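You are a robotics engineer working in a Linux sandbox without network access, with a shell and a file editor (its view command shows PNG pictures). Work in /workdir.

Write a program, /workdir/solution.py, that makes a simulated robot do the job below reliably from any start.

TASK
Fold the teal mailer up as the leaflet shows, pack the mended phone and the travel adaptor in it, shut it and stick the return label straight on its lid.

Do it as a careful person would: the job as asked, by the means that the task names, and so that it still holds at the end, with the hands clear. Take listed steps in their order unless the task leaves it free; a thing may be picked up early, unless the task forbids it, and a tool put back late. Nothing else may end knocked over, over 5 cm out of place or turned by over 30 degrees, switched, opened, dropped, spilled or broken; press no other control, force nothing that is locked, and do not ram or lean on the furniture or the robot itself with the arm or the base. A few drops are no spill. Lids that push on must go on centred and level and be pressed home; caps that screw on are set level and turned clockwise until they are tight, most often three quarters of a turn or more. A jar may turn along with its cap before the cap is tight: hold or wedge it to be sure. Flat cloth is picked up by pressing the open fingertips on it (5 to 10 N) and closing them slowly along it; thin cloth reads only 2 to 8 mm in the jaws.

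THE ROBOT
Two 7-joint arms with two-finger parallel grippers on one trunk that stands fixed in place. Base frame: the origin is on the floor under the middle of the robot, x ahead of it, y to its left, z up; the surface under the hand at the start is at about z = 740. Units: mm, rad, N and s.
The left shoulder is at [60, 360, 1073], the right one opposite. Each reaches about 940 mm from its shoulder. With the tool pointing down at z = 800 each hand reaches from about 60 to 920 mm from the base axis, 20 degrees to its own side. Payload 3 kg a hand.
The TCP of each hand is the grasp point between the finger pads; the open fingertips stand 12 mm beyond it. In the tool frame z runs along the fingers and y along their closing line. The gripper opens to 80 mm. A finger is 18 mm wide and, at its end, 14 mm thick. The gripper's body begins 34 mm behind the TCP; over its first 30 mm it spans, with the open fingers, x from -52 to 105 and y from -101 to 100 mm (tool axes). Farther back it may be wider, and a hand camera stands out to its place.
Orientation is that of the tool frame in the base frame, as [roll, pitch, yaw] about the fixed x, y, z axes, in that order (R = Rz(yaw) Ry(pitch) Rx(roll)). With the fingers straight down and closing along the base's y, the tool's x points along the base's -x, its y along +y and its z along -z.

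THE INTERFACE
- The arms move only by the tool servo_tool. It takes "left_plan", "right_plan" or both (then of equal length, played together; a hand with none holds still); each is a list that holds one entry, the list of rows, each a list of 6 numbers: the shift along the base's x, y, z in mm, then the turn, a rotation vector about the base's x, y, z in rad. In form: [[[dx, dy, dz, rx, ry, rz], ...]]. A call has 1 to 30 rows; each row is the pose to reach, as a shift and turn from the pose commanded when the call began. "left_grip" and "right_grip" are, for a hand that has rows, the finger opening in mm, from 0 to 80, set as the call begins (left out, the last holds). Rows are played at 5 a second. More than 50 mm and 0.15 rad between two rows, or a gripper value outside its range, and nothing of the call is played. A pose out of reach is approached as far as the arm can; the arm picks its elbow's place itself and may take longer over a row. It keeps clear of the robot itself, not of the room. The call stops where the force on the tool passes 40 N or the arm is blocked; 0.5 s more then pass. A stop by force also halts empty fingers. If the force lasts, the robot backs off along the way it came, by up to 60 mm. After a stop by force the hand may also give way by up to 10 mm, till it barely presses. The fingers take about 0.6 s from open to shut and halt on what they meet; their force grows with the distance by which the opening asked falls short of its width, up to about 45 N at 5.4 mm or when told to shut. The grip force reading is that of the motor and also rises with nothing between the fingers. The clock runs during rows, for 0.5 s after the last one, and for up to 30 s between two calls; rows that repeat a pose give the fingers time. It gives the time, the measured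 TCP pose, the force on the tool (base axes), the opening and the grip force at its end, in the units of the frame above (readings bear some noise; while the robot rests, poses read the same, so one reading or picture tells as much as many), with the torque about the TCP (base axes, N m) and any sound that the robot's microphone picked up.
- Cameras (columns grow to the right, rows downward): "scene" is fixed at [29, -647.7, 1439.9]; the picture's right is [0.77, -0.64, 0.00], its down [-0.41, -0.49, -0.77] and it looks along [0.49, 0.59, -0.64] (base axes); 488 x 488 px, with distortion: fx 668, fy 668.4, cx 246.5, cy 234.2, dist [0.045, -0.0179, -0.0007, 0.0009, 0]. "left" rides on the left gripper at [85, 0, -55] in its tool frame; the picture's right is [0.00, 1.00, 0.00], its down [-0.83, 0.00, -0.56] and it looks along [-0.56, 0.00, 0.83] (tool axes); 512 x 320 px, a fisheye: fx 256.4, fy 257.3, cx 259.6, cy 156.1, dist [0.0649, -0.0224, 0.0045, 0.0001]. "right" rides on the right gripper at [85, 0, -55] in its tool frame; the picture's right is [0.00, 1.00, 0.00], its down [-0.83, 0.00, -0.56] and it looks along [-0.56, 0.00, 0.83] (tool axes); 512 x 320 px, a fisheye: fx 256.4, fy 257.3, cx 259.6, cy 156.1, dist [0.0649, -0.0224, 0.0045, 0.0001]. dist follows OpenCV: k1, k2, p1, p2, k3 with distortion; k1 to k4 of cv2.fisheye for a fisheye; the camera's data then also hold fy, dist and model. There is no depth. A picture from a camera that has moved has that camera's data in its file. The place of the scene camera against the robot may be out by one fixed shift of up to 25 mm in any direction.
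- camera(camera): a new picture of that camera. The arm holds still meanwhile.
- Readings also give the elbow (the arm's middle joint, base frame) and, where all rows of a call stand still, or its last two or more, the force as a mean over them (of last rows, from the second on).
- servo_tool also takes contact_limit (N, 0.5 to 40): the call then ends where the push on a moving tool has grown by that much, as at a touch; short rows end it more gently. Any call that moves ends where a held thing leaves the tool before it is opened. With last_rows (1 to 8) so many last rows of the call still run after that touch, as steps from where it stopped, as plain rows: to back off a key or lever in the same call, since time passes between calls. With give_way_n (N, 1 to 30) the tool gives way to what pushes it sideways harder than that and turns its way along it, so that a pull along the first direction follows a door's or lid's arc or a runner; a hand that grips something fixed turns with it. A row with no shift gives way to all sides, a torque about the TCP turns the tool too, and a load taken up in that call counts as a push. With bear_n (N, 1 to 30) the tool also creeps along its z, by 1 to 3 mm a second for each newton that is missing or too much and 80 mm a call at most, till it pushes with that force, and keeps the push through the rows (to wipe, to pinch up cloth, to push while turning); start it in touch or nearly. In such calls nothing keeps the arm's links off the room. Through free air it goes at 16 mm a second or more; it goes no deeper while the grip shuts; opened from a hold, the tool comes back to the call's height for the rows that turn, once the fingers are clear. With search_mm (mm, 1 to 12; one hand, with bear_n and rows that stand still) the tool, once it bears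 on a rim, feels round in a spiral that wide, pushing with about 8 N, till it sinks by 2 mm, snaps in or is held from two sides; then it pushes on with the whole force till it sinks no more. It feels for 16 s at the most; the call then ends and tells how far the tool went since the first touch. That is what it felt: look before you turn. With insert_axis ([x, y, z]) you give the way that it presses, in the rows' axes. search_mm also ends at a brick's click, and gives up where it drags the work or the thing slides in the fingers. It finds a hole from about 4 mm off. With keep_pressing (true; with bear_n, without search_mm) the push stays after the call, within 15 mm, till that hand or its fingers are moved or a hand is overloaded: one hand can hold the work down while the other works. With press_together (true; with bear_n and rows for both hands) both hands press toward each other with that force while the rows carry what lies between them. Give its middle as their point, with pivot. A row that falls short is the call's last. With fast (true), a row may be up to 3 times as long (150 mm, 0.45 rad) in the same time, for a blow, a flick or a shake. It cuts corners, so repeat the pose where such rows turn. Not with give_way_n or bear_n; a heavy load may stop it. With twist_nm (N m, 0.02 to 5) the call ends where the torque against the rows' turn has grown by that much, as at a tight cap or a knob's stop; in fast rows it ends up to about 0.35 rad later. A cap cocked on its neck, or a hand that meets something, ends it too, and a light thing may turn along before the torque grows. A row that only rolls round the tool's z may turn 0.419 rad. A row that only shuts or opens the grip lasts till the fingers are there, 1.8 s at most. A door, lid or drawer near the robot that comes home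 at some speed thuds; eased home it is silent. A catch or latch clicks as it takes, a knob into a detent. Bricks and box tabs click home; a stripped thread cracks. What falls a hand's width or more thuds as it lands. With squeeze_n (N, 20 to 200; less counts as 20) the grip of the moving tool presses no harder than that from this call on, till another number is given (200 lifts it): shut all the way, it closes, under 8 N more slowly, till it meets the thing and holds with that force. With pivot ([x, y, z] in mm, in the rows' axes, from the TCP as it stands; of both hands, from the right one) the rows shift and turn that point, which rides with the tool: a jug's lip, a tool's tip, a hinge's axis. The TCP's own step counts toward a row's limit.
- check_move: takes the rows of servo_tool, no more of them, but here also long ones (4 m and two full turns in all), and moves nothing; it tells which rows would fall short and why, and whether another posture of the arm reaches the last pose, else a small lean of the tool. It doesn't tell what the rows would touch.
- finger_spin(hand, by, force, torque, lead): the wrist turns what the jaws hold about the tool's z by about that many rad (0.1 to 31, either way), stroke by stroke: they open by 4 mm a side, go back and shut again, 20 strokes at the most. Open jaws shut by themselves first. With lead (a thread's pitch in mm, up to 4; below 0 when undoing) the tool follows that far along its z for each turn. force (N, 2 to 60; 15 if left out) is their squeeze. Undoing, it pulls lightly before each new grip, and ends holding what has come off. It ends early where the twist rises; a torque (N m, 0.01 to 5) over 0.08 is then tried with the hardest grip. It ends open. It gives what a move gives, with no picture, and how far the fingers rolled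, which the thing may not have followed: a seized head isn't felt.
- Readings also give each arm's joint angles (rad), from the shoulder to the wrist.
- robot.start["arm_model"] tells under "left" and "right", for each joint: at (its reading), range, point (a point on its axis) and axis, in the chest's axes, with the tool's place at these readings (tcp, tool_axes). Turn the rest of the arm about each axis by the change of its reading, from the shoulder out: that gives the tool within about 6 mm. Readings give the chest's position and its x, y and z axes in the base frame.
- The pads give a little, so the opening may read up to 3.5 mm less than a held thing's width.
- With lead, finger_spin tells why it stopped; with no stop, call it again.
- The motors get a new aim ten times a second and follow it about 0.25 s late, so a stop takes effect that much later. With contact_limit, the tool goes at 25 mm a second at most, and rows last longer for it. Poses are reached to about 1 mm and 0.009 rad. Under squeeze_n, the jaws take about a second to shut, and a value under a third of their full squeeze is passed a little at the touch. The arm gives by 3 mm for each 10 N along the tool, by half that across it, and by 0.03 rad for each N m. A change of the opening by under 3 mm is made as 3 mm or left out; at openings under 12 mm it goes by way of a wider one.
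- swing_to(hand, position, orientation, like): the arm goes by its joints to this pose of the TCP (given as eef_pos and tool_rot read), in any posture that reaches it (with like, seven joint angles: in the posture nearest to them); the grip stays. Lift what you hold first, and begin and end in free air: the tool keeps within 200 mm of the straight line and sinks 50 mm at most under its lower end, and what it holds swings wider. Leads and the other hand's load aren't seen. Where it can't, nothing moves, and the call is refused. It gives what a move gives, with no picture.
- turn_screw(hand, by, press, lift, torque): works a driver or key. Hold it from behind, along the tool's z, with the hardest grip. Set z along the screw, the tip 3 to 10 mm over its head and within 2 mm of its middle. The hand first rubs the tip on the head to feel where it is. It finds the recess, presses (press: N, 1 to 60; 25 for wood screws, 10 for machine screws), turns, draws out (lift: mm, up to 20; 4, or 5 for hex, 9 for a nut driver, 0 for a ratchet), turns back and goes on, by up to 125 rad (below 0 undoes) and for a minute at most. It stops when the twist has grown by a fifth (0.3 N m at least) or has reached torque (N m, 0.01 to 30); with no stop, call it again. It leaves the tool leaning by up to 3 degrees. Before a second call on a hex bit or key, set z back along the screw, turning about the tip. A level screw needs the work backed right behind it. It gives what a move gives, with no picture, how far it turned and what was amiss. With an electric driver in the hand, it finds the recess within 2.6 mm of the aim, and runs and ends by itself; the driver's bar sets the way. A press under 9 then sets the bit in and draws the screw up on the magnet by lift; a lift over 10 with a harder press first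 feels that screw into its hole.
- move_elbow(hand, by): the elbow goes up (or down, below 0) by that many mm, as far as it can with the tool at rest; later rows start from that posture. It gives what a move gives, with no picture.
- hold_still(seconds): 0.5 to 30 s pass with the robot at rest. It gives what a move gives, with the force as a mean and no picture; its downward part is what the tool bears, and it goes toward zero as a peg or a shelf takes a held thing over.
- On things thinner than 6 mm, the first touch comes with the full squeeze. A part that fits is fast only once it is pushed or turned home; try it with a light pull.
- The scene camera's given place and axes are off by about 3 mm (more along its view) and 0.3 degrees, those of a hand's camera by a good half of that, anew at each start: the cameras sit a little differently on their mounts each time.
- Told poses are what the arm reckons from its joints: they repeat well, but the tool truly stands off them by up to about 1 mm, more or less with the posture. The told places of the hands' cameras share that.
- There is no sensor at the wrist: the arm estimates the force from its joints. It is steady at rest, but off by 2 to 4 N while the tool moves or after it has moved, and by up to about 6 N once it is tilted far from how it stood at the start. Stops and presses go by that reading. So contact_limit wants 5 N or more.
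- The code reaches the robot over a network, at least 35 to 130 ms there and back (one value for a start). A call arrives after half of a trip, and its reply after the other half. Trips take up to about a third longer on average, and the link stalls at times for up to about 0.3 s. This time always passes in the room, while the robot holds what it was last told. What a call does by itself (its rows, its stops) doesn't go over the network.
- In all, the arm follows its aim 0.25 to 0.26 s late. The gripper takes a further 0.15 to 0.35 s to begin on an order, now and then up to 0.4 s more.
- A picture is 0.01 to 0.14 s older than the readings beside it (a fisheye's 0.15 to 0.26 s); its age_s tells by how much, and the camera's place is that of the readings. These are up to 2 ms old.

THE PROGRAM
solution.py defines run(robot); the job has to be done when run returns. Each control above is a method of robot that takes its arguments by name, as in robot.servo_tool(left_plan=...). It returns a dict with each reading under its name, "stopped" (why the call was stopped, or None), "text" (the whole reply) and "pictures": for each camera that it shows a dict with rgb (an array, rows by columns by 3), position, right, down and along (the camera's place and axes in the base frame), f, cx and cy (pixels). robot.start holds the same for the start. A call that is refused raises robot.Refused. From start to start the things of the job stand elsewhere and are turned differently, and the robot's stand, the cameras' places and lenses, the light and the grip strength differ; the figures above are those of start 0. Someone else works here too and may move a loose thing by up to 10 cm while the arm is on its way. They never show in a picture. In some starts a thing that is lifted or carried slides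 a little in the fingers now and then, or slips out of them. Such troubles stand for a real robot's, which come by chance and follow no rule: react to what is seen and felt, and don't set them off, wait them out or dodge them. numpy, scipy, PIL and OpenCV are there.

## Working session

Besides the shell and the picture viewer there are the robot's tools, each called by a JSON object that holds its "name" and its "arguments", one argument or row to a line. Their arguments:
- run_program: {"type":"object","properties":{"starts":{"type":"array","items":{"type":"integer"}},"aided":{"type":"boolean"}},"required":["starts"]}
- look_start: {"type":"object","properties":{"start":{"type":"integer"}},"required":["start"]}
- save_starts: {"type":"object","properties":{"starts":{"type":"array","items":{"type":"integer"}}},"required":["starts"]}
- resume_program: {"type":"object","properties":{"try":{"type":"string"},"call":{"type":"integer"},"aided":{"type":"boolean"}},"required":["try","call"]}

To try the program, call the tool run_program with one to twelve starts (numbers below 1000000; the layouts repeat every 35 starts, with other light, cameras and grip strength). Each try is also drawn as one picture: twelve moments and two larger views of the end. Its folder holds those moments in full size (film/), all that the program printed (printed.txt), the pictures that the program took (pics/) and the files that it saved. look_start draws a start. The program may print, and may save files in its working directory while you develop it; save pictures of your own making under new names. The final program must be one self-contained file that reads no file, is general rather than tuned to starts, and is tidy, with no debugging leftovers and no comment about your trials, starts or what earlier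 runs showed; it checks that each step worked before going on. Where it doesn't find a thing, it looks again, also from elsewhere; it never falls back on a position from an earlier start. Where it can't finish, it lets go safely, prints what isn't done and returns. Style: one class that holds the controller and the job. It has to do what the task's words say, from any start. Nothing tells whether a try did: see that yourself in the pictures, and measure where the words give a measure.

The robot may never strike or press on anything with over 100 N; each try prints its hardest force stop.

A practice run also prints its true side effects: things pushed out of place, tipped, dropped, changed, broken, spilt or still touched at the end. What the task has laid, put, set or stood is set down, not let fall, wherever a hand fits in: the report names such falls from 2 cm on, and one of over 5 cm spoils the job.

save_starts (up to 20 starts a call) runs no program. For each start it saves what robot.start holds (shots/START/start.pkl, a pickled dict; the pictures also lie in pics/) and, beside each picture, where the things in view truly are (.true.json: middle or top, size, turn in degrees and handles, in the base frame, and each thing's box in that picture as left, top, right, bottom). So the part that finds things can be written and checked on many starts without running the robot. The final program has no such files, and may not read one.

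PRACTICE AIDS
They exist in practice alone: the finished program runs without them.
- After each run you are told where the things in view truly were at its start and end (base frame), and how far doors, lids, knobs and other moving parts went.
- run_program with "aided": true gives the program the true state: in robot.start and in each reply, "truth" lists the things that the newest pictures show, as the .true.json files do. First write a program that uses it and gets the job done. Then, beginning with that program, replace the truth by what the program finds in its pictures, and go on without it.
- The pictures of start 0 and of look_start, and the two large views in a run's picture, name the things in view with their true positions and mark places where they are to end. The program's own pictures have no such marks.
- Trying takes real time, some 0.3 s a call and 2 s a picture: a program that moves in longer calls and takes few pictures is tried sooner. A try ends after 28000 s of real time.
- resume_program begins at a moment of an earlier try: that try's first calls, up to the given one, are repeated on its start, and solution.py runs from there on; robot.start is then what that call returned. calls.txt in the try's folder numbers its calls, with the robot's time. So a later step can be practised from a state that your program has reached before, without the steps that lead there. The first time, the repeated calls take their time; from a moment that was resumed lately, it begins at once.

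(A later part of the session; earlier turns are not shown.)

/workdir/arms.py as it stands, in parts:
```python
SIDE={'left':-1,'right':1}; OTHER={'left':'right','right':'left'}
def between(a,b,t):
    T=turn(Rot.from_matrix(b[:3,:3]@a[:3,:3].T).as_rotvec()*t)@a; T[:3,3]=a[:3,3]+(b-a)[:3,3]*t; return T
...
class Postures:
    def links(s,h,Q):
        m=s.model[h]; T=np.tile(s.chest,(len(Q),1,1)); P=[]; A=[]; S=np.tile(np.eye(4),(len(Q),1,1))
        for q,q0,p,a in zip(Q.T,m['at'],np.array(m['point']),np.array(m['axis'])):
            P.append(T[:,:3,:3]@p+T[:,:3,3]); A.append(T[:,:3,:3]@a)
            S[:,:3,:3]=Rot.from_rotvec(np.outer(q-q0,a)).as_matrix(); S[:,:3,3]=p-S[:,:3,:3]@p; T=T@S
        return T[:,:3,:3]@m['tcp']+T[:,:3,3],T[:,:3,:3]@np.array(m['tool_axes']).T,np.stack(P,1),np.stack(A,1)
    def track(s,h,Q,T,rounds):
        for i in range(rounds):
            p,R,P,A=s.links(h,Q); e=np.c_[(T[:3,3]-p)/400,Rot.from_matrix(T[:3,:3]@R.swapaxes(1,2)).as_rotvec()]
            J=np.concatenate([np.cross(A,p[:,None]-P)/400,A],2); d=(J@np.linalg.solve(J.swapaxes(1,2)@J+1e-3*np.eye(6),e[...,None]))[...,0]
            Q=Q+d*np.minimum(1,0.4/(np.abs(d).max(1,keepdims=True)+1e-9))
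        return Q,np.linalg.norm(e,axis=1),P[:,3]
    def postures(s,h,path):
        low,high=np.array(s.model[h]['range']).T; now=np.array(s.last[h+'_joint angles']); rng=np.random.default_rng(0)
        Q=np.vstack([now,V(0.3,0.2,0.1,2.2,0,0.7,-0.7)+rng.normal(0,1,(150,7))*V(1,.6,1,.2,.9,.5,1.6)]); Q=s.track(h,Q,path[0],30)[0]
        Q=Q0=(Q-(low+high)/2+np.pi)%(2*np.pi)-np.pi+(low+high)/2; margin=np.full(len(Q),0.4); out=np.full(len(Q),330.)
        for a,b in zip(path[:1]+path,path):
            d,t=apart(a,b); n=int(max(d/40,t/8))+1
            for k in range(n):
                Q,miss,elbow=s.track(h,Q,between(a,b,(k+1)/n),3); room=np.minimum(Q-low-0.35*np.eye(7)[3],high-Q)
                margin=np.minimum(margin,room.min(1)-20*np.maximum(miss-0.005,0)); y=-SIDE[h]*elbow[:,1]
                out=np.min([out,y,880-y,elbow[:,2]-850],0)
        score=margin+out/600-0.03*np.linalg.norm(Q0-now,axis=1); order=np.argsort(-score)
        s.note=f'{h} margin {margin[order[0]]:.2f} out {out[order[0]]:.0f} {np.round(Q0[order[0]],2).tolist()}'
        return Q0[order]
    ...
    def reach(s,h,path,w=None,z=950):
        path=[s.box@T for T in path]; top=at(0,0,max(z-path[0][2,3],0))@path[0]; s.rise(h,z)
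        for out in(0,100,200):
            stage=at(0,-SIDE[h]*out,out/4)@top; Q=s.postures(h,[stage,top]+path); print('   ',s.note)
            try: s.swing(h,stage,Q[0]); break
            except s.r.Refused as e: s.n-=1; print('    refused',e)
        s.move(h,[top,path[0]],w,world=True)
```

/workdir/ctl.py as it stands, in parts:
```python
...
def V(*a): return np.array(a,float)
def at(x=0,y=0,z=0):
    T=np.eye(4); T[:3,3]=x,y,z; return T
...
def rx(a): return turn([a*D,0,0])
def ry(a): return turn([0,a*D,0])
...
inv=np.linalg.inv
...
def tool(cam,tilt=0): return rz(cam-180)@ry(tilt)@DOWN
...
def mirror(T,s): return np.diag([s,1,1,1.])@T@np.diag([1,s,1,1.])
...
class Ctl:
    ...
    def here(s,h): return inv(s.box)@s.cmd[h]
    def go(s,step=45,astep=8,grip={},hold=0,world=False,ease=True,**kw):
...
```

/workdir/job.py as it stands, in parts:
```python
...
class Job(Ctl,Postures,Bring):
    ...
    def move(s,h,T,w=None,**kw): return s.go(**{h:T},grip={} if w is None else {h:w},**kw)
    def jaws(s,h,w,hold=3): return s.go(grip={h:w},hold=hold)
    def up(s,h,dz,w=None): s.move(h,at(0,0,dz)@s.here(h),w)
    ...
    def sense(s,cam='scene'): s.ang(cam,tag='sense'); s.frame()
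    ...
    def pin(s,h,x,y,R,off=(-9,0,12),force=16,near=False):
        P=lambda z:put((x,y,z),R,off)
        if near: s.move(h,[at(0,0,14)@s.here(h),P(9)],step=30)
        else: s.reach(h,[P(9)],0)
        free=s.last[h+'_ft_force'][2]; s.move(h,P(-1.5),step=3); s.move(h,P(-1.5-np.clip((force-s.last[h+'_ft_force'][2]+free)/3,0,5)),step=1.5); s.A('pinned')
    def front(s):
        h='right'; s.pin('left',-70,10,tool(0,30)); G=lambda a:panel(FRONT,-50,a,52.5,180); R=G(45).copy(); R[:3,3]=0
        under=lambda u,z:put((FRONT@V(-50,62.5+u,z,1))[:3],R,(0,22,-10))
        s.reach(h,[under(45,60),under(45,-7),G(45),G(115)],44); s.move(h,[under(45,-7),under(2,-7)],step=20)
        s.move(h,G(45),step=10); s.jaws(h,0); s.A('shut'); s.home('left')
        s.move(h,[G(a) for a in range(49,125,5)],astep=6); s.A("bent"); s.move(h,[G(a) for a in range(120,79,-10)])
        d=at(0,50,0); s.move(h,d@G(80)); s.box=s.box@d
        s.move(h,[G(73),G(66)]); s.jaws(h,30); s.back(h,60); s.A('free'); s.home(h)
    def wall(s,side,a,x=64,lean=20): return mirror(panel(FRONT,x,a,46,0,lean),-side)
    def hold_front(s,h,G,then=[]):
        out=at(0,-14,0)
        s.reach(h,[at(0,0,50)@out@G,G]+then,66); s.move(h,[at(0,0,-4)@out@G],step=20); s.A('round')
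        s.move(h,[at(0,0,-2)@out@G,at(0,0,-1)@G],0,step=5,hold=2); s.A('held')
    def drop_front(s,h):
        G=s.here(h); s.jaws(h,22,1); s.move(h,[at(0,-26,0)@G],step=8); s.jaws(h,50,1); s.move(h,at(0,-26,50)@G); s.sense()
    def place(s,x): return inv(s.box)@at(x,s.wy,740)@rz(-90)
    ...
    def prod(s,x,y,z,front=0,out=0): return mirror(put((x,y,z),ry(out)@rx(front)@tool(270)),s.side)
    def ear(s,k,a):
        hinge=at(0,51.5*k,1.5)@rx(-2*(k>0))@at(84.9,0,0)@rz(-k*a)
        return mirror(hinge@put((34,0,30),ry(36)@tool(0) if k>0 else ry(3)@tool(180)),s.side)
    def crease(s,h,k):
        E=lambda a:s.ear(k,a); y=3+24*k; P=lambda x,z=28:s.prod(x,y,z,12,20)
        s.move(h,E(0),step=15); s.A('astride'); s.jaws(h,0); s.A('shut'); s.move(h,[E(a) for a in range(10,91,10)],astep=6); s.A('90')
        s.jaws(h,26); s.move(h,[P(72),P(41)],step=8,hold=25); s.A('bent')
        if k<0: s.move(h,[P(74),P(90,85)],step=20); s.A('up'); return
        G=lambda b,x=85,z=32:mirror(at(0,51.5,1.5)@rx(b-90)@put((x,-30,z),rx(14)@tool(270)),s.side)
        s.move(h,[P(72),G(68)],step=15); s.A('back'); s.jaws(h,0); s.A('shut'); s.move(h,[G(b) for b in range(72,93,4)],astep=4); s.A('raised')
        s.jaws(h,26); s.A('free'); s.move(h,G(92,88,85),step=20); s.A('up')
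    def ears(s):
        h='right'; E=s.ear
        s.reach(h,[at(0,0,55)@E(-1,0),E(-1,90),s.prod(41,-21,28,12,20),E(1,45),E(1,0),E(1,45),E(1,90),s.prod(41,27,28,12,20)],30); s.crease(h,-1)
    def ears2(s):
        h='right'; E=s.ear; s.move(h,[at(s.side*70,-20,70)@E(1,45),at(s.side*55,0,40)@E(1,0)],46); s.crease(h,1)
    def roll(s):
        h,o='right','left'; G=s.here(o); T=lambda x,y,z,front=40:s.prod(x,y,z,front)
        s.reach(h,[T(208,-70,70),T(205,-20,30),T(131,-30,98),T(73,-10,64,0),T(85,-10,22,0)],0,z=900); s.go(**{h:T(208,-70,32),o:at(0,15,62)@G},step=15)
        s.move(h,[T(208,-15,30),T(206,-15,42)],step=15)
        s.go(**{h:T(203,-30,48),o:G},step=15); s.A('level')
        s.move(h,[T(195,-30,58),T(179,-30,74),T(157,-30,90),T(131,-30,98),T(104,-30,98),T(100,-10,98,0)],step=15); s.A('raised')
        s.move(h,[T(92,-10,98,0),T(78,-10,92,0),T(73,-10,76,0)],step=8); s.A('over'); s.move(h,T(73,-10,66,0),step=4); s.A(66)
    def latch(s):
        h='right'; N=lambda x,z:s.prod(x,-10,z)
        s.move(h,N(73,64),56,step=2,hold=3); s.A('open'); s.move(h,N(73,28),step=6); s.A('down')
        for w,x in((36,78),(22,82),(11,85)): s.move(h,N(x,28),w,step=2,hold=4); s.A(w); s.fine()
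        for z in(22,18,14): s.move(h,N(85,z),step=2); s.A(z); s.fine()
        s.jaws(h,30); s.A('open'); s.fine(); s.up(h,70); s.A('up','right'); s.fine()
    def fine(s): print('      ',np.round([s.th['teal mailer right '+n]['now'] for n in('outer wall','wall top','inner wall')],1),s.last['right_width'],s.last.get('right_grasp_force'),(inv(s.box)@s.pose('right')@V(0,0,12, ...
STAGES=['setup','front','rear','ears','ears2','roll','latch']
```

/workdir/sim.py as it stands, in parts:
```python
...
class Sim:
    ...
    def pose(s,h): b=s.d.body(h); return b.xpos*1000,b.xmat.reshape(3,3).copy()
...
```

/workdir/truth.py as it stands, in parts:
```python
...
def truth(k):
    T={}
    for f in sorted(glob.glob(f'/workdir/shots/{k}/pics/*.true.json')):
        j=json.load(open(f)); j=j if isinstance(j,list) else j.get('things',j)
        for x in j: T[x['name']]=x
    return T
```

```bash
cd /workdir && cp job.py job_h2.py && python3 - <<'E'
s=open('arms.py').read()
s=s.replace("""        return Q,np.linalg.norm(e,axis=1),P[:,3]
""","""        return Q,np.linalg.norm(e,axis=1)
    def balls(s,h,Q):
        p,R,P,A=s.links(h,Q); e,w,z=P[:,3],P[:,4],R[:,:,2]
        return np.stack([e,(e+w)/2,(e+3*w)/4,w,w-70*A[:,5],w-45*A[:,5]+(e-w)/3,p-235*z,p-150*z],1)
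""")
s=s.replace("out=np.full(len(Q),330.)","out=np.full(len(Q),330.); free=np.full(len(Q),60.)\n        other=s.balls(OTHER[h],np.array([s.last[OTHER[h]+'_joint angles']]))[0]")
s=s.replace("Q,miss,elbow=s.track(h,Q,between(a,b,(k+1)/n),3);","Q,miss=s.track(h,Q,between(a,b,(k+1)/n),3); B=s.balls(h,Q); elbow=B[:,0];")
s=s.replace("out=np.min([out,y,880-y,elbow[:,2]-850],0)","out=np.min([out,y,880-y,elbow[:,2]-850],0)\n                free=np.min([free,np.linalg.norm(B[:,:,None]-other,axis=3).min((1,2))-110,B[:,:6,2].min(1)-805],0)")
s=s.replace("score=margin+out/600-","score=margin+out/600+free/100-").replace("out {out[order[0]]:.0f}","out {out[order[0]]:.0f} free {free[order[0]]:.0f}")
open('arms.py','w').write(s)
s=open('job.py').read()
s=s[:s.index("    def crease(")]+'''    def crease(s,h,k):
        E=lambda a:s.ear(k,a); y=3+24*k; P=lambda x,z=28:s.prod(x,y,z,12,20)
        s.move(h,E(0),step=15); s.A('astride'); s.jaws(h,0); s.A('shut'); s.move(h,[E(a) for a in range(10,91,10)],astep=6); s.A('90')
        s.jaws(h,26); s.move(h,[P(72),P(41)],step=8,hold=25); s.A('bent'); s.move(h,[P(74),P(90,85)],step=20); s.A('up')
    def ears(s,h):
        s.side=SIDE[h]; E=s.ear
        s.reach(h,[at(0,0,55)@E(-1,0),E(-1,90),s.prod(41,-21,28,12,20)],30); s.crease(h,-1)
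        s.reach(h,[at(s.side*55,0,40)@E(1,0),E(1,0),E(1,45),E(1,90),s.prod(41,27,28,12,20)],46); s.crease(h,1)
    def earsR(s): s.ears('right')
    def earsL(s): s.ears('left')
    def scoop(s,h,then):
        o=OTHER[h]; G=s.here(o); T=lambda x,y,z,front=40:s.prod(x,y,z,front)
        s.reach(h,[T(208,-70,70),T(205,-20,30)]+then,0,z=900); s.go(**{h:T(208,-70,32),o:at(0,15,62)@G},step=15)
        s.move(h,[T(208,-15,30),T(206,-15,42)],step=15)
        s.go(**{h:T(203,-30,48),o:G},step=15); s.A('level')
    def cock(s):
        h='right'; T=lambda x,y,z,front=40:s.prod(x,y,z,front); s.scoop(h,[T(157,-30,90)])
        s.move(h,[T(195,-30,58),T(179,-30,74),T(160,-30,88)],step=15); s.A('cocked'); s.move(h,[T(179,-30,74),T(203,-30,44),T(203,-80,44),T(203,-80,100)],step=20); s.A('left')
    def swap(s):
        s.hold_front('right',s.wall(1,90,62,12)); s.drop_front('left')
    def wedge(s,a,d): 
        p=at(0,51.5,1.5)@rx(a-90)@V(0,-38,50.8,1); return mirror(at(86,p[1]-14,p[2]+9.4-d)@ry(72)@tool(180),-1)
    def vee(s):
        h='left'; W=s.wedge
        s.reach(h,[W(64,-30),W(90,0)],0); s.move(h,W(64,-5),step=10); s.move(h,W(64,2),step=2); s.A('landed')
        s.move(h,[W(a,2) for a in range(68,91,2)],step=4); s.A('dragged'); s.move(h,at(0,-3,0)@W(90,3),step=2); s.A('in')
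        s.drop_front('right'); s.A('alone')
    def roll(s):
        h='right'; s.side=1; T=lambda x,y,z,front=40:s.prod(x,y,z,front)
        s.reach(h,[T(203,-80,70),T(203,-30,40),T(131,-30,98),T(73,-10,64,0),T(85,-10,22,0)],0,z=900); s.move(h,[T(203,-80,36),T(203,-30,40)],step=20); s.A('under')
        s.move(h,[T(195,-30,58),T(179,-30,74),T(157,-30,90),T(131,-30,98),T(104,-30,98),T(100,-10,98,0)],step=15); s.A('raised')
        s.move(h,[T(92,-10,98,0),T(78,-10,92,0),T(73,-10,76,0)],step=8); s.A('over'); s.move(h,T(73,-10,66,0),step=4); s.A(66)
    def latch(s):
        h='right'; N=lambda x,z:s.prod(x,-10,z)
        s.move(h,N(73,64),60,step=2,hold=3); s.A('open'); s.move(h,N(73,28),step=6); s.A('down')
        for w,x in((36,78),(22,82),(12,85)): s.move(h,N(x,28),w,step=2,hold=4); s.A(w); s.fine()
        for z in(22,19,16,13): s.move(h,N(85,z),step=2); s.A(z); s.fine()
        s.jaws(h,30); s.A('open'); s.fine(); s.up(h,70); s.A('up','right'); s.fine()
    def fine(s): print('      ',np.round([s.th['teal mailer right '+n]['now'] for n in('outer wall','wall top','inner wall')],1),s.last['right_width'],s.last.get('right_grasp_force'),(inv(s.box)@s.pose('right')@V(0,0,12,1))[:3],s.last['text'][-60:] if s.local else '')
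STAGES=['setup','front','rear','earsR','cock','swap','earsL','vee','roll','latch']
'''
open('job.py','w').write(s)
E
cat > o.sh <<'E'
#!/bin/bash
python3 off.py "$@" 2>&1 | sed -E 's/ [lr](fe|be|I|T|W|O)=-?[0-3]\b//g; s/ L=-?[0-3]\b//; s/ [lr][FH]:[0-9]\b//g; s/l:j[0-9] (0\.[3-9]|1\.)[0-9]+ //; s/r:j[0-9] (0\.[3-9]|1\.)[0-9]+ //; s/ +/ /g' | cut -c1-230
E
chmod +x o.sh; ./o.sh 3 9
```

```text
== earsR
 right margin -0.09 out 241 free 48 [0.58, -0.16, 0.09, 2.61, 0.09, 0.66, 2.17]
[57] astride lF10w3 rF0w30 B=68 F=90 lW=9 rW=4 | base [0.6 0. 1.5] yaw -90.2 t0 | lF:10 | r:j7 0.02 MISS 42 gap 22BC
[59] shut lF9w3 rF0w2 B=68 F=90 lW=9 rW=4 | base [0.6 0.2 1.5] yaw -90.2 t0 | >pada~rfe:45 >padb~rfe:45 lF:10 | r:j7 0.09 gap 69BW
[61] 90 lF8w3 rF4w2 B=71 F=90 lW=9 rfe=90 rW=4 | base [1.2 0.6 1.5] yaw -90.0 t0 | >pada~rfe:48 >padb~rfe:48 lF:13 rF:15 rH:15 | r:j7 0.18 gap 37PP
[65] bent lF9w3 rF7w26 B=71 F=90 lW=9 rfe=144 rW=5 | base [-0.7 0.5 1.5] yaw -90.2 t0 | >finb~rfe:8 >pada~rfe:24 >padb~rfe:28 >palm~rfe:5 lF:13 rF:12 rH:11 | r:j6 0.27 gap 23LP
[67] up lF7w3 rF0w26 B=71 F=90 lW=9 rfe=83 rW=5 | base [ 0.9 -0.1 1.5] yaw -90.4 t0 | >finb~rfe:4 >padb~rfe:3 lF:11 | r:j6 0.27 gap 40LP
 right margin 0.13 out 190 free 24 [-1.31, 1.22, 1.52, 2.46, -0.96, 0.75, -0.68]
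[72] astride lF8w3 rF0w46 B=72 F=90 lW=9 rfe=83 rW=5 | base [ 1.5 -0.2 1.5] yaw -90.4 t0 | | gap 20BP
[74] shut lF7w3 rF8w2 B=88 F=90 lW=6 rfe=83 rW=5 | base [2.1 0.4 1.5] yaw -90.7 t0 | >finb~rbe:7 >pada~rbe:50 >padb~rbe:51 lF:18 lH:14 rF:22 rH:22 | gap 180PT
[76] 90 lF5w3 rF8w2 B=88 F=90 lW=6 rbe=89 rfe=83 rW=5 | base [ 0.9 -1.7 1.5] yaw -91.2 t0 | <palm~lW:1 >pada~rbe:52 >padb~rbe:51 lF:19 lH:18 rF:29 rH:24 | r:j7 0.18 gap 30BL
[80] bent lF7w3 rF6w26 B=81 F=90 lW=6 rbe=138 rfe=83 rW=5 | base [-4. 1.8 1.5] yaw -88.5 t0 | <palm~lW:1 >finb~rbe:8 >pada~rbe:23 >padb~rbe:29 lF:11 lH:10 rF:13 rH:13 | r:j2 0.11 gap 25PP
[82] up lF6w3 rF0w26 B=72 F=90 lW=6 rbe=79 rfe=83 rW=5 | base [-2.6 1.5 1.5] yaw -89.3 t0 | >padb~rbe:4 | r:j2 0.12 gap 42PP
== cock
 right margin 0.03 out 254 free 60 [-1.38, 1.16, 1.69, 3.01, -2.13, 1.3, 1.86]
[89] level lF9w3 rF4w-0 B=68 F=89 lW=6 rbe=79 rfe=83 rI=4 rW=5 rO=27 rT=5 | base [-2.6 6.1 2.9] yaw -87.5 t1 | <finb~F:2 >fina~rI:4 lF:11 | r:j7 0.02 gap 59BP
[91] cocked lF10w3 rF6w-0 B=68 F=88 lW=6 rbe=79 rfe=86 rI=6 rW=5 rO=54 rT=7 | base [-3.2 6.2 2.7] yaw -87.3 t1 | <finb~F:1 >fina~rI:6 lF:10 | r:j7 0.10 gap 100BP
[93] left lF5w3 rF0w-0 B=69 F=90 lW=6 rbe=79 rfe=83 rW=5 rO=22 | base [-1.5 1.5 1.5] yaw -89.6 t0 | <finb~F:1 >fina~rI:5 | r:j7 0.02 gap 118BP
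== swap
 right margin 0.40 out 330 free 29 [-0.94, 1.02, 1.67, 2.51, -1.14, 0.98, -0.06]
[98] round lF6w3 rF0w66 B=71 F=90 lW=6 rbe=79 rfe=83 rW=5 rO=19 | base [ 0.1 -0. 1.6] yaw -90.4 t0 | | r:j4 0.02 MISS 14 gap 26BL
[100] held lF5w3 rF2w3 B=70 F=90 lW=6 rbe=79 rfe=83 rW=5 rO=19 | base [-0.1 0.2 1.7] yaw -90.2 t0 | lF:10 | gap 42BW
[105] sense B=71 F=88 lW=6 rbe=79 rfe=83 rW=5 rO=19 | base [-1.2 -0.2 2.5] yaw -89.4 t1 | lF:11 lH:10 | gap 45BW
== earsL
 left margin 0.04 out 282 free 60 [0.43, -0.27, 0.12, 2.72, 0.12, 0.66, 2.03]
[110] astride lF0w30 rF3w3 B=70 F=88 lW=6 rbe=79 rfe=83 rW=5 rO=18 | base [0.4 0.3 2.4] yaw -89.6 t1 | | l:j7 0.05 gap 55CL
[112] shut lF0w2 rF2w3 B=71 F=89 lW=6 rbe=79 rfe=83 rW=5 rO=18 | base [ 0.6 -0.2 2.4] yaw -89.8 t1 | <pada~lfe:47 <padb~lfe:47 | l:j7 0.05 gap 65CP
[114] 90 lF4w2 rF2w3 B=72 F=88 lfe=89 lW=6 rbe=79 rfe=83 rW=5 rO=18 | base [ 0.7 -0.2 2.7] yaw -89.8 t1 | <pada~lfe:50 <padb~lfe:50 lF:24 lH:24 rF:17 rH:17 | l:j7 0.14 gap 27PP
[118] bent lF8w26 rF7w3 B=72 F=89 lfe=141 lW=6 rbe=79 rfe=83 rW=5 rO=18 | base [4.5 0.4 2.2] yaw -90.0 t0 | <fina~lfe:8 <pada~lfe:27 <padb~lfe:26 <palm~lfe:10 lF:16 lH:15 rF:15 rH:14 | l:j6 0.21 gap 10PL
[120] up lF0w26 rF3w3 B=72 F=88 lfe=81 lW=6 rbe=79 rfe=83 rW=5 rO=18 | base [1.8 0.1 2.7] yaw -89.7 t1 | <fina~lfe:4 <pada~lfe:4 <palm~lfe:2 | l:j6 0.21 gap 26PL
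 left margin 0.12 out 186 free 60 [-1.49, 1.21, 1.55, 2.51, -0.87, 0.8, -0.83]
[125] astride lF0w46 rF3w3 B=71 F=88 lfe=81 lW=5 rbe=78 rfe=83 rW=5 rO=17 | base [2.4 0.7 2.6] yaw -90.1 t1 | | l:j4 0.27 gap 62PL
[127] shut lF4w2 rF3w3 B=89 F=88 lfe=81 lW=5 rbe=78 rfe=83 rW=5 rO=17 | base [ 1.6 -0.1 2.4] yaw -89.6 t1 | <fina~lbe:25 <pada~lbe:50 <padb~lbe:50 lF:17 lH:17 rF:12 rH:12 | gap 173TP
[129] 90 lF6w2 rF2w3 B=88 F=88 lbe=90 lfe=81 lW=5 rbe=78 rfe=83 rW=5 rO=19 | base [1. 1. 2.2] yaw -89.6 t1 | <finb~lfe:4 <pada~lbe:48 <padb~lbe:49 lF:18 lH:18 rF:14 rH:14 | l:j7 0.25 gap 28PP
[133] bent lF7w26 rF6w3 B=83 F=88 lbe=135 lfe=81 lW=5 rbe=78 rfe=83 rW=5 rO=19 | base [6.3 1.9 2.4] yaw -91.4 t1 | <fina~lbe:3 <pada~lbe:24 <padb~lbe:26 lF:12 lH:12 rF:10 rH:10 | l:j2 0.12 gap 14PP
[135] up lF0w26 rF4w3 B=74 F=88 lbe=77 lfe=81 lW=5 rbe=78 rfe=83 rW=5 rO=20 | base [4.5 1.5 2.6] yaw -90.6 t1 | <pada~lbe:4 | l:j2 0.13 gap 32PP
== vee
 left margin 0.40 out 330 free 60 [-1.21, 0.6, 1.44, 2.55, 1.25, 0.68, 0.62]
[141] landed lF10w-0 rF5w3 B=65 F=88 lbe=77 lfe=81 lW=-4 rbe=78 rfe=83 rW=5 rO=20 | base [7.1 3. 2.5] yaw -92.3 t1 | <finb~lbe:6 <palm~lW:37 lF:40 lH:14 | l:j2 0.22 gap 75PL
[143] dragged lF15w-0 rF4w3 B=82 F=88 lbe=80 lfe=80 lW=-5 rbe=78 rfe=83 rW=5 rO=20 | base [5.2 1.4 1.9] yaw -90.3 t0 | <fina~lfe:11 <finb~lbe:7 <palm~lW:5 lF:16 | gap 124TP
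[145] in lF18w-0 rF5w3 B=82 F=88 lbe=80 lfe=80 lW=-4 rbe=78 rfe=83 rW=4 rO=20 | base [4.8 0.3 1.8] yaw -89.7 t0 | <fina~lfe:15 <finb~lbe:8 lF:19 | gap 127TP
[150] sense B=73 F=89 lbe=77 lfe=76 lW=-4 rbe=78 rfe=83 rW=4 rO=20 | base [ 9.1 -10.4 1.5] yaw -95.6 t0 | <fina~lfe:18 <finb~lbe:5 lF:19 | gap 127TP
[151] alone lF16w-0 rF0w50 B=73 F=89 lbe=77 lfe=76 lW=-4 rbe=78 rfe=83 rW=4 rO=20 | base [0. 0. 1.5] yaw -95.6 t0 | | l:j0 9.00 r:j0 9.00 gap 999
== roll
 right margin -0.18 out 260 free 60 [-1.29, 1.15, 1.78, 3.06, -2.0, 1.44, 2.05]
[156] under lF15w-0 rF0w-0 B=73 F=89 lbe=77 lfe=77 lW=-5 rbe=78 rfe=83 rW=5 rO=19 | base [-2.4 6.2 1.5] yaw -91.0 t0 | <fina~lfe:18 >fina~rI:2 lF:18 | r:j4 0.02 MISS 22 gap 141CP
[158] raised lF14w-0 rF0w-0 B=73 F=89 lbe=77 lfe=77 lW=-5 rbe=78 rfe=83 rW=5 rO=19 | base [-2.4 6.2 1.5] yaw -91.0 t0 | <fina~lfe:14 lF:15 | r:j2 0.02 gap 96CP
[160] over lF14w-0 rF0w-0 B=73 F=89 lbe=77 lfe=77 lW=-5 rbe=78 rfe=83 rW=5 rO=19 | base [-2.4 6.2 1.5] yaw -91.0 t0 | <fina~lfe:14 lF:14 | r:j2 0.02 gap 68CP
[162] 66 lF14w-0 rF0w-0 B=73 F=89 lbe=77 lfe=77 lW=-5 rbe=78 rfe=83 rW=5 rO=19 | base [-2.4 6.2 1.5] yaw -91.0 t0 | <fina~lfe:14 lF:14 | r:j2 0.02 gap 69CP
== latch
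[164] open lF14w-0 rF0w60 B=73 F=89 lbe=77 lfe=77 lW=-5 rbe=78 rfe=83 rW=5 rO=19 | base [-2.4 6.2 1.5] yaw -91.0 t0 | <fina~lfe:14 lF:14 | r:j2 0.02 gap 70CP
[166] down lF14w-0 rF0w60 B=73 F=89 lbe=77 lfe=77 lW=-5 rbe=78 rfe=83 rW=5 rO=19 | base [-2.4 6.2 1.5] yaw -91.0 t0 | <fina~lfe:14 lF:14 | r:j2 0.02 gap 58TP
[168] 36 lF14w-0 rF0w36 B=73 F=89 lbe=77 lfe=77 lW=-5 rbe=78 rfe=83 rW=5 rO=19 | base [-2.4 6.2 1.5] yaw -91.0 t0 | <fina~lfe:14 lF:14 | r:j2 0.02 gap 60TP
 [19.5 1.5 1.8] 36.0 None [ 78. -10. 28.] 
[170] 22 lF14w-0 rF0w22 B=73 F=89 lbe=77 lfe=77 lW=-5 rbe=78 rfe=83 rW=5 rO=19 | base [-2.4 6.2 1.5] yaw -91.0 t0 | <fina~lfe:14 lF:14 | r:j2 0.02 gap 65TP
 [19.5 1.5 1.8] 22.0 None [ 82. -10. 28.] 
[172] 12 lF14w-0 rF0w12 B=73 F=89 lbe=77 lfe=77 lW=-5 rbe=78 rfe=83 rW=5 rO=19 | base [-2.4 6.2 1.5] yaw -91.0 t0 | <fina~lfe:14 lF:14 | r:j2 0.03 gap 68TP
 [19.5 1.5 1.8] 12.0 None [ 85. -10. 28.] 
[174] 22 lF14w-0 rF0w12 B=73 F=89 lbe=77 lfe=77 lW=-5 rbe=78 rfe=83 rW=5 rO=19 | base [-2.4 6.2 1.5] yaw -91.0 t0 | <fina~lfe:14 lF:14 | r:j2 0.02 gap 67TP
 [19.5 1.5 1.8] 12.0 None [ 85. -10. 22.] 
[176] 19 lF14w-0 rF0w12 B=73 F=89 lbe=77 lfe=77 lW=-5 rbe=78 rfe=83 rW=5 rO=19 | base [-2.4 6.2 1.5] yaw -91.0 t0 | <fina~lfe:14 lF:14 | r:j2 0.02 gap 66TP
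 [19.5 1.5 1.8] 12.0 None [ 85. -10. 19.] 
[178] 16 lF14w-0 rF0w12 B=73 F=89 lbe=77 lfe=77 lW=-5 rbe=78 rfe=83 rW=5 rO=19 | base [-2.4 6.2 1.5] yaw -91.0 t0 | <fina~lfe:14 lF:14 | r:j2 0.02 gap 65TP
 [19.5 1.5 1.8] 12.0 None [ 85. -10. 16.] 
[180] 13 lF14w-0 rF9w12 B=73 F=89 lbe=77 lfe=77 lW=-5 rbe=78 rfe=83 rW=5 rO=19 | base [-2.4 6.2 1.5] yaw -91.0 t0 | <fina~lfe:14 >palm~rfe:9 lF:14 | r:j2 0.02 gap 64TP
 [19.5 1.5 1.8] 12.0 None [ 85. -10.1 15.8] 
[182] open lF14w-0 rF9w30 B=73 F=90 lbe=77 lfe=77 lW=-5 rbe=78 rfe=83 rW=5 rO=19 | base [-2.4 6.2 1.5] yaw -91.0 t0 | <fina~lfe:14 >palm~rfe:9 lF:14 | r:j2 0.02 gap 64TP
 [19.5 1.5 1.8] 30.0 None [ 85. -10. 15.8] 
[184] up lF14w-0 rF0w30 B=73 F=89 lbe=77 lfe=77 lW=-5 rbe=78 rfe=83 rW=5 rO=19 | base [-2.3 6.2 1.5] yaw -91.0 t0 | <fina~lfe:14 >palm~rfe:2 lF:14 | r:j2 0.03 gap 73TP
 [19.5 1.5 1.8] 30.0 None [ 85. -10. 83.] 
```

```bash
cd /workdir && cp job.py job_v1.py && python3 - <<'E'
s=open('job.py').read()
s=s[:s.index("STAGES=[")]+'''    def front(s):
        h='right'; s.side=1; T=lambda x,y,z,front=40:s.prod(x,y,z,front)
        s.pin('left',-70,20,tool(180,-15),(9,0,12),20); s.move('left',at(0,-62,0)@s.here('left'),step=8); s.sense(); print(s.box[:3,3])
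        s.reach(h,[T(208,-90,70),T(208,-35,-10),T(131,-30,98),T(73,-10,64,0),T(85,-10,22,0)],0,z=900); s.move(h,[T(208,-90,-10),T(208,-36,-10)],step=15); s.A('under')
        s.move(h,[T(208,-36,5),T(208,-30,25),T(203,-30,48),T(195,-30,58),T(179,-30,74),T(157,-30,90),T(131,-30,98),T(104,-30,98),T(100,-10,98,0)],step=10); s.A('raised')
        s.move(h,[T(92,-10,98,0),T(78,-10,92,0),T(73,-10,76,0)],step=8); s.A('over'); s.move(h,T(73,-10,66,0),step=4); s.A(66)
        N=lambda x,z:s.prod(x,-10,z)
        s.move(h,N(73,64),64,step=2,hold=3); s.A('open'); s.move(h,N(73,28),step=6); s.A('down')
    def test(s):
        h='right'; N=lambda x,z:s.prod(x,-10,z)
        for w,x in((36,78),(22,82),(16,84),(12,85)): s.move(h,N(x,28),w,step=2,hold=4); s.A(w); s.fine()
        for z in(24,22,20,18,16,14): s.move(h,N(85,z),step=1); s.A(z); s.fine()
        s.jaws(h,30); s.A('open'); s.fine(); s.up(h,70); s.A('up','right'); s.fine()
STAGES=['setup','front','test']
'''
open('job.py','w').write(s)
E
cp v/st2.pkl v/keep2.pkl; cp v/st3.pkl v/keep3.pkl; ./o.sh 1 2; cp v/keep2.pkl v/st2.pkl; cp v/keep3.pkl v/st3.pkl; python3 mk.py front test 42
```

```text
== front
 left margin 0.40 out 327 free 60 [-0.03, -0.1, 0.42, 2.55, 0.49, 0.64, -1.56]
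[5] pinned lF21w-0 rF0w80 | base [-0. 0. 1.5] yaw -90.0 t0 | <fina~base:10 <finb~base:10 lF:21 | gap 169PP
[7] sense | base [ 0.8 -54. 1.5] yaw -87.0 t0 | <fina~base:17 <finb~base:37 lF:40 lH:15 | gap 183BP
[405. 99.2 740. ]
 right margin 0.28 out 93 free 15 [-0.48, -0.59, 1.89, 2.76, 2.08, -0.16, -0.65]
[11] under lF21w-0 rF24w-0 | base [0.2 1. 1.5] yaw -85.6 t0 | <fina~base:9 <finb~base:18 >fina~rI:3 >finb~table:22 lF:29 lH:10 rF:24 rH:24 | gap 113BP body 46 tab 32
[13] raised lF22w-0 rF3w-0 rI=7 rO=90 rT=8 | base [ 1.2 11.2 1.5] yaw -77.8 t0 | <fina~base:18 <finb~base:27 >fina~rI:7 >finb~table:46 lF:28 rF:54 rH:46 | gap 11BP
[15] over lF21w-0 rF6w-0 rI=6 rO=112 rT=7 | base [ 1.2 11.1 1.5] yaw -77.8 t0 | <fina~base:7 <finb~base:14 >fina~rI:6 lF:22 | gap 12BP
[17] 66 lF21w-0 rF8w-0 rI=4 rO=116 rT=7 | base [ 1.2 11.1 1.5] yaw -77.7 t0 | <fina~base:7 <finb~base:14 >fina~rI:7 lF:21 | gap 18BW
[19] open lF21w-0 rF9w64 rI=10 rO=123 rT=27 | base [-0.8 9.4 1.5] yaw -78.8 t0 | <fina~base:10 <finb~base:14 >fina~rI:13 lF:23 rF:13 | gap 17BW
[21] HALT force right 41 rI=9 rO=122 rT=81 | base [-1.1 10.7 1.5] yaw -78.8 t0 | <fina~base:11 <finb~base:15 >fina~rI:19 >pada~rI:28 lF:26 rF:41 | gap 7BW
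resume 042_start33 call 11
```

```bash
cd /workdir && cp job_v1.py job.py && cat truth.py && python3 - <<'E'
from truth import truth
import numpy as np
for k in range(35):
    t=truth(k); f=lambda n:(t[n]['centre'][0],t[n]['centre'][1],t[n]['yaw']) if n in t else (0,0,0)
    m,p,a,l,e,q=[f(n) for n in('teal mailer','mended phone','travel adaptor','return label','label feeder','mailer leaflet')]
    print(k,*[f'{n}({x:.0f},{y:.0f},{w:.0f})' for n,(x,y,w) in zip('mpafL',(m,p,a,e,q))])
E
```

```text
import json,glob
def truth(k):
    T={}
    for f in sorted(glob.glob(f'/workdir/shots/{k}/pics/*.true.json')):
        j=json.load(open(f)); j=j if isinstance(j,list) else j.get('things',j)
        for x in j: T[x['name']]=x
    return T
0 m(532,-63,-57) p(590,217,65) a(414,291,74) f(460,-362,-66) L(0,0,0)
1 m(680,85,14) p(718,457,59) a(578,438,134) f(713,-235,-106) L(0,0,0)
2 m(641,75,173) p(602,456,102) a(751,308,-15) f(651,-290,-122) L(0,0,0)
3 m(554,-30,-59) p(822,317,156) a(475,297,-22) f(0,0,0) L(0,0,0)
4 m(480,81,-129) p(618,473,143) a(518,350,-72) f(457,-324,-128) L(0,0,0)
5 m(574,-74,-124) p(592,206,-99) a(720,185,-52) f(0,0,0) L(0,0,0)
6 m(597,-81,152) p(626,383,11) a(593,245,172) f(719,-371,-75) L(0,0,0)
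7 m(679,139,77) p(676,495,45) a(489,369,130) f(621,-234,-112) L(0,0,0)
8 m(571,-22,-53) p(704,385,152) a(498,217,-85) f(732,-267,-118) L(0,0,0)
9 m(658,-114,-125) p(674,173,-125) a(529,161,-106) f(649,-371,-121) L(0,0,0)
10 m(530,9,-102) p(539,325,-82) a(681,165,-20) f(0,0,0) L(0,0,0)
11 m(615,148,-124) p(818,464,-37) a(566,396,128) f(573,-260,-108) L(0,0,0)
12 m(488,53,-80) p(694,410,159) a(564,344,178) f(0,0,0) L(0,0,0)
13 m(490,217,-48) p(644,503,94) a(464,521,-69) f(0,0,0) L(929,103,-90)
14 m(702,-112,49) p(635,222,-47) a(767,232,158) f(509,-390,-90) L(0,0,0)
15 m(582,77,-92) p(656,471,-128) a(673,359,-14) f(595,-245,-57) L(0,0,0)
16 m(552,136,-78) p(670,473,72) a(674,359,-48) f(0,0,0) L(0,0,0)
17 m(639,68,-34) p(595,367,40) a(694,434,-179) f(525,-155,-80) L(0,0,0)
18 m(627,129,-161) p(738,386,-52) a(432,356,-173) f(642,-215,-98) L(0,0,0)
19 m(651,151,110) p(659,521,90) a(448,335,-11) f(588,-198,-70) L(0,0,0)
20 m(614,-105,64) p(601,264,-87) a(529,462,14) f(0,0,0) L(0,0,0)
21 m(559,129,122) p(621,339,-28) a(745,147,94) f(522,-369,-60) L(0,0,0)
22 m(492,-27,-78) p(698,176,-167) a(561,293,45) f(569,-369,-78) L(0,0,0)
23 m(603,12,-50) p(787,362,-97) a(543,318,-178) f(799,-220,-117) L(0,0,0)
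24 m(448,14,-108) p(617,235,-118) a(721,362,-3) f(677,-357,-86) L(0,0,0)
25 m(507,-31,-74) p(646,291,-143) a(551,406,-168) f(696,-238,-84) L(0,0,0)
26 m(601,114,171) p(662,372,-154) a(539,376,-165) f(589,-380,-90) L(0,0,0)
27 m(595,38,-32) p(541,352,-137) a(660,418,-55) f(511,-286,-88) L(0,0,0)
28 m(587,8,-19) p(800,267,174) a(445,183,131) f(577,-368,-51) L(0,0,0)
29 m(461,113,-80) p(670,395,2) a(566,511,177) f(600,-255,-72) L(0,0,0)
30 m(484,-84,-33) p(456,349,-126) a(666,200,-78) f(699,-360,-104) L(0,0,0)
31 m(559,95,-85) p(440,311,17) a(573,496,6) f(0,0,0) L(0,0,0)
32 m(699,90,35) p(757,345,82) a(541,404,147) f(567,-302,-114) L(0,0,0)
33 m(545,33,-99) p(655,378,86) a(496,517,148) f(596,-267,-81) L(0,0,0)
34 m(553,53,-116) p(717,467,159) a(838,291,175) f(0,0,0) L(0,0,0)
```

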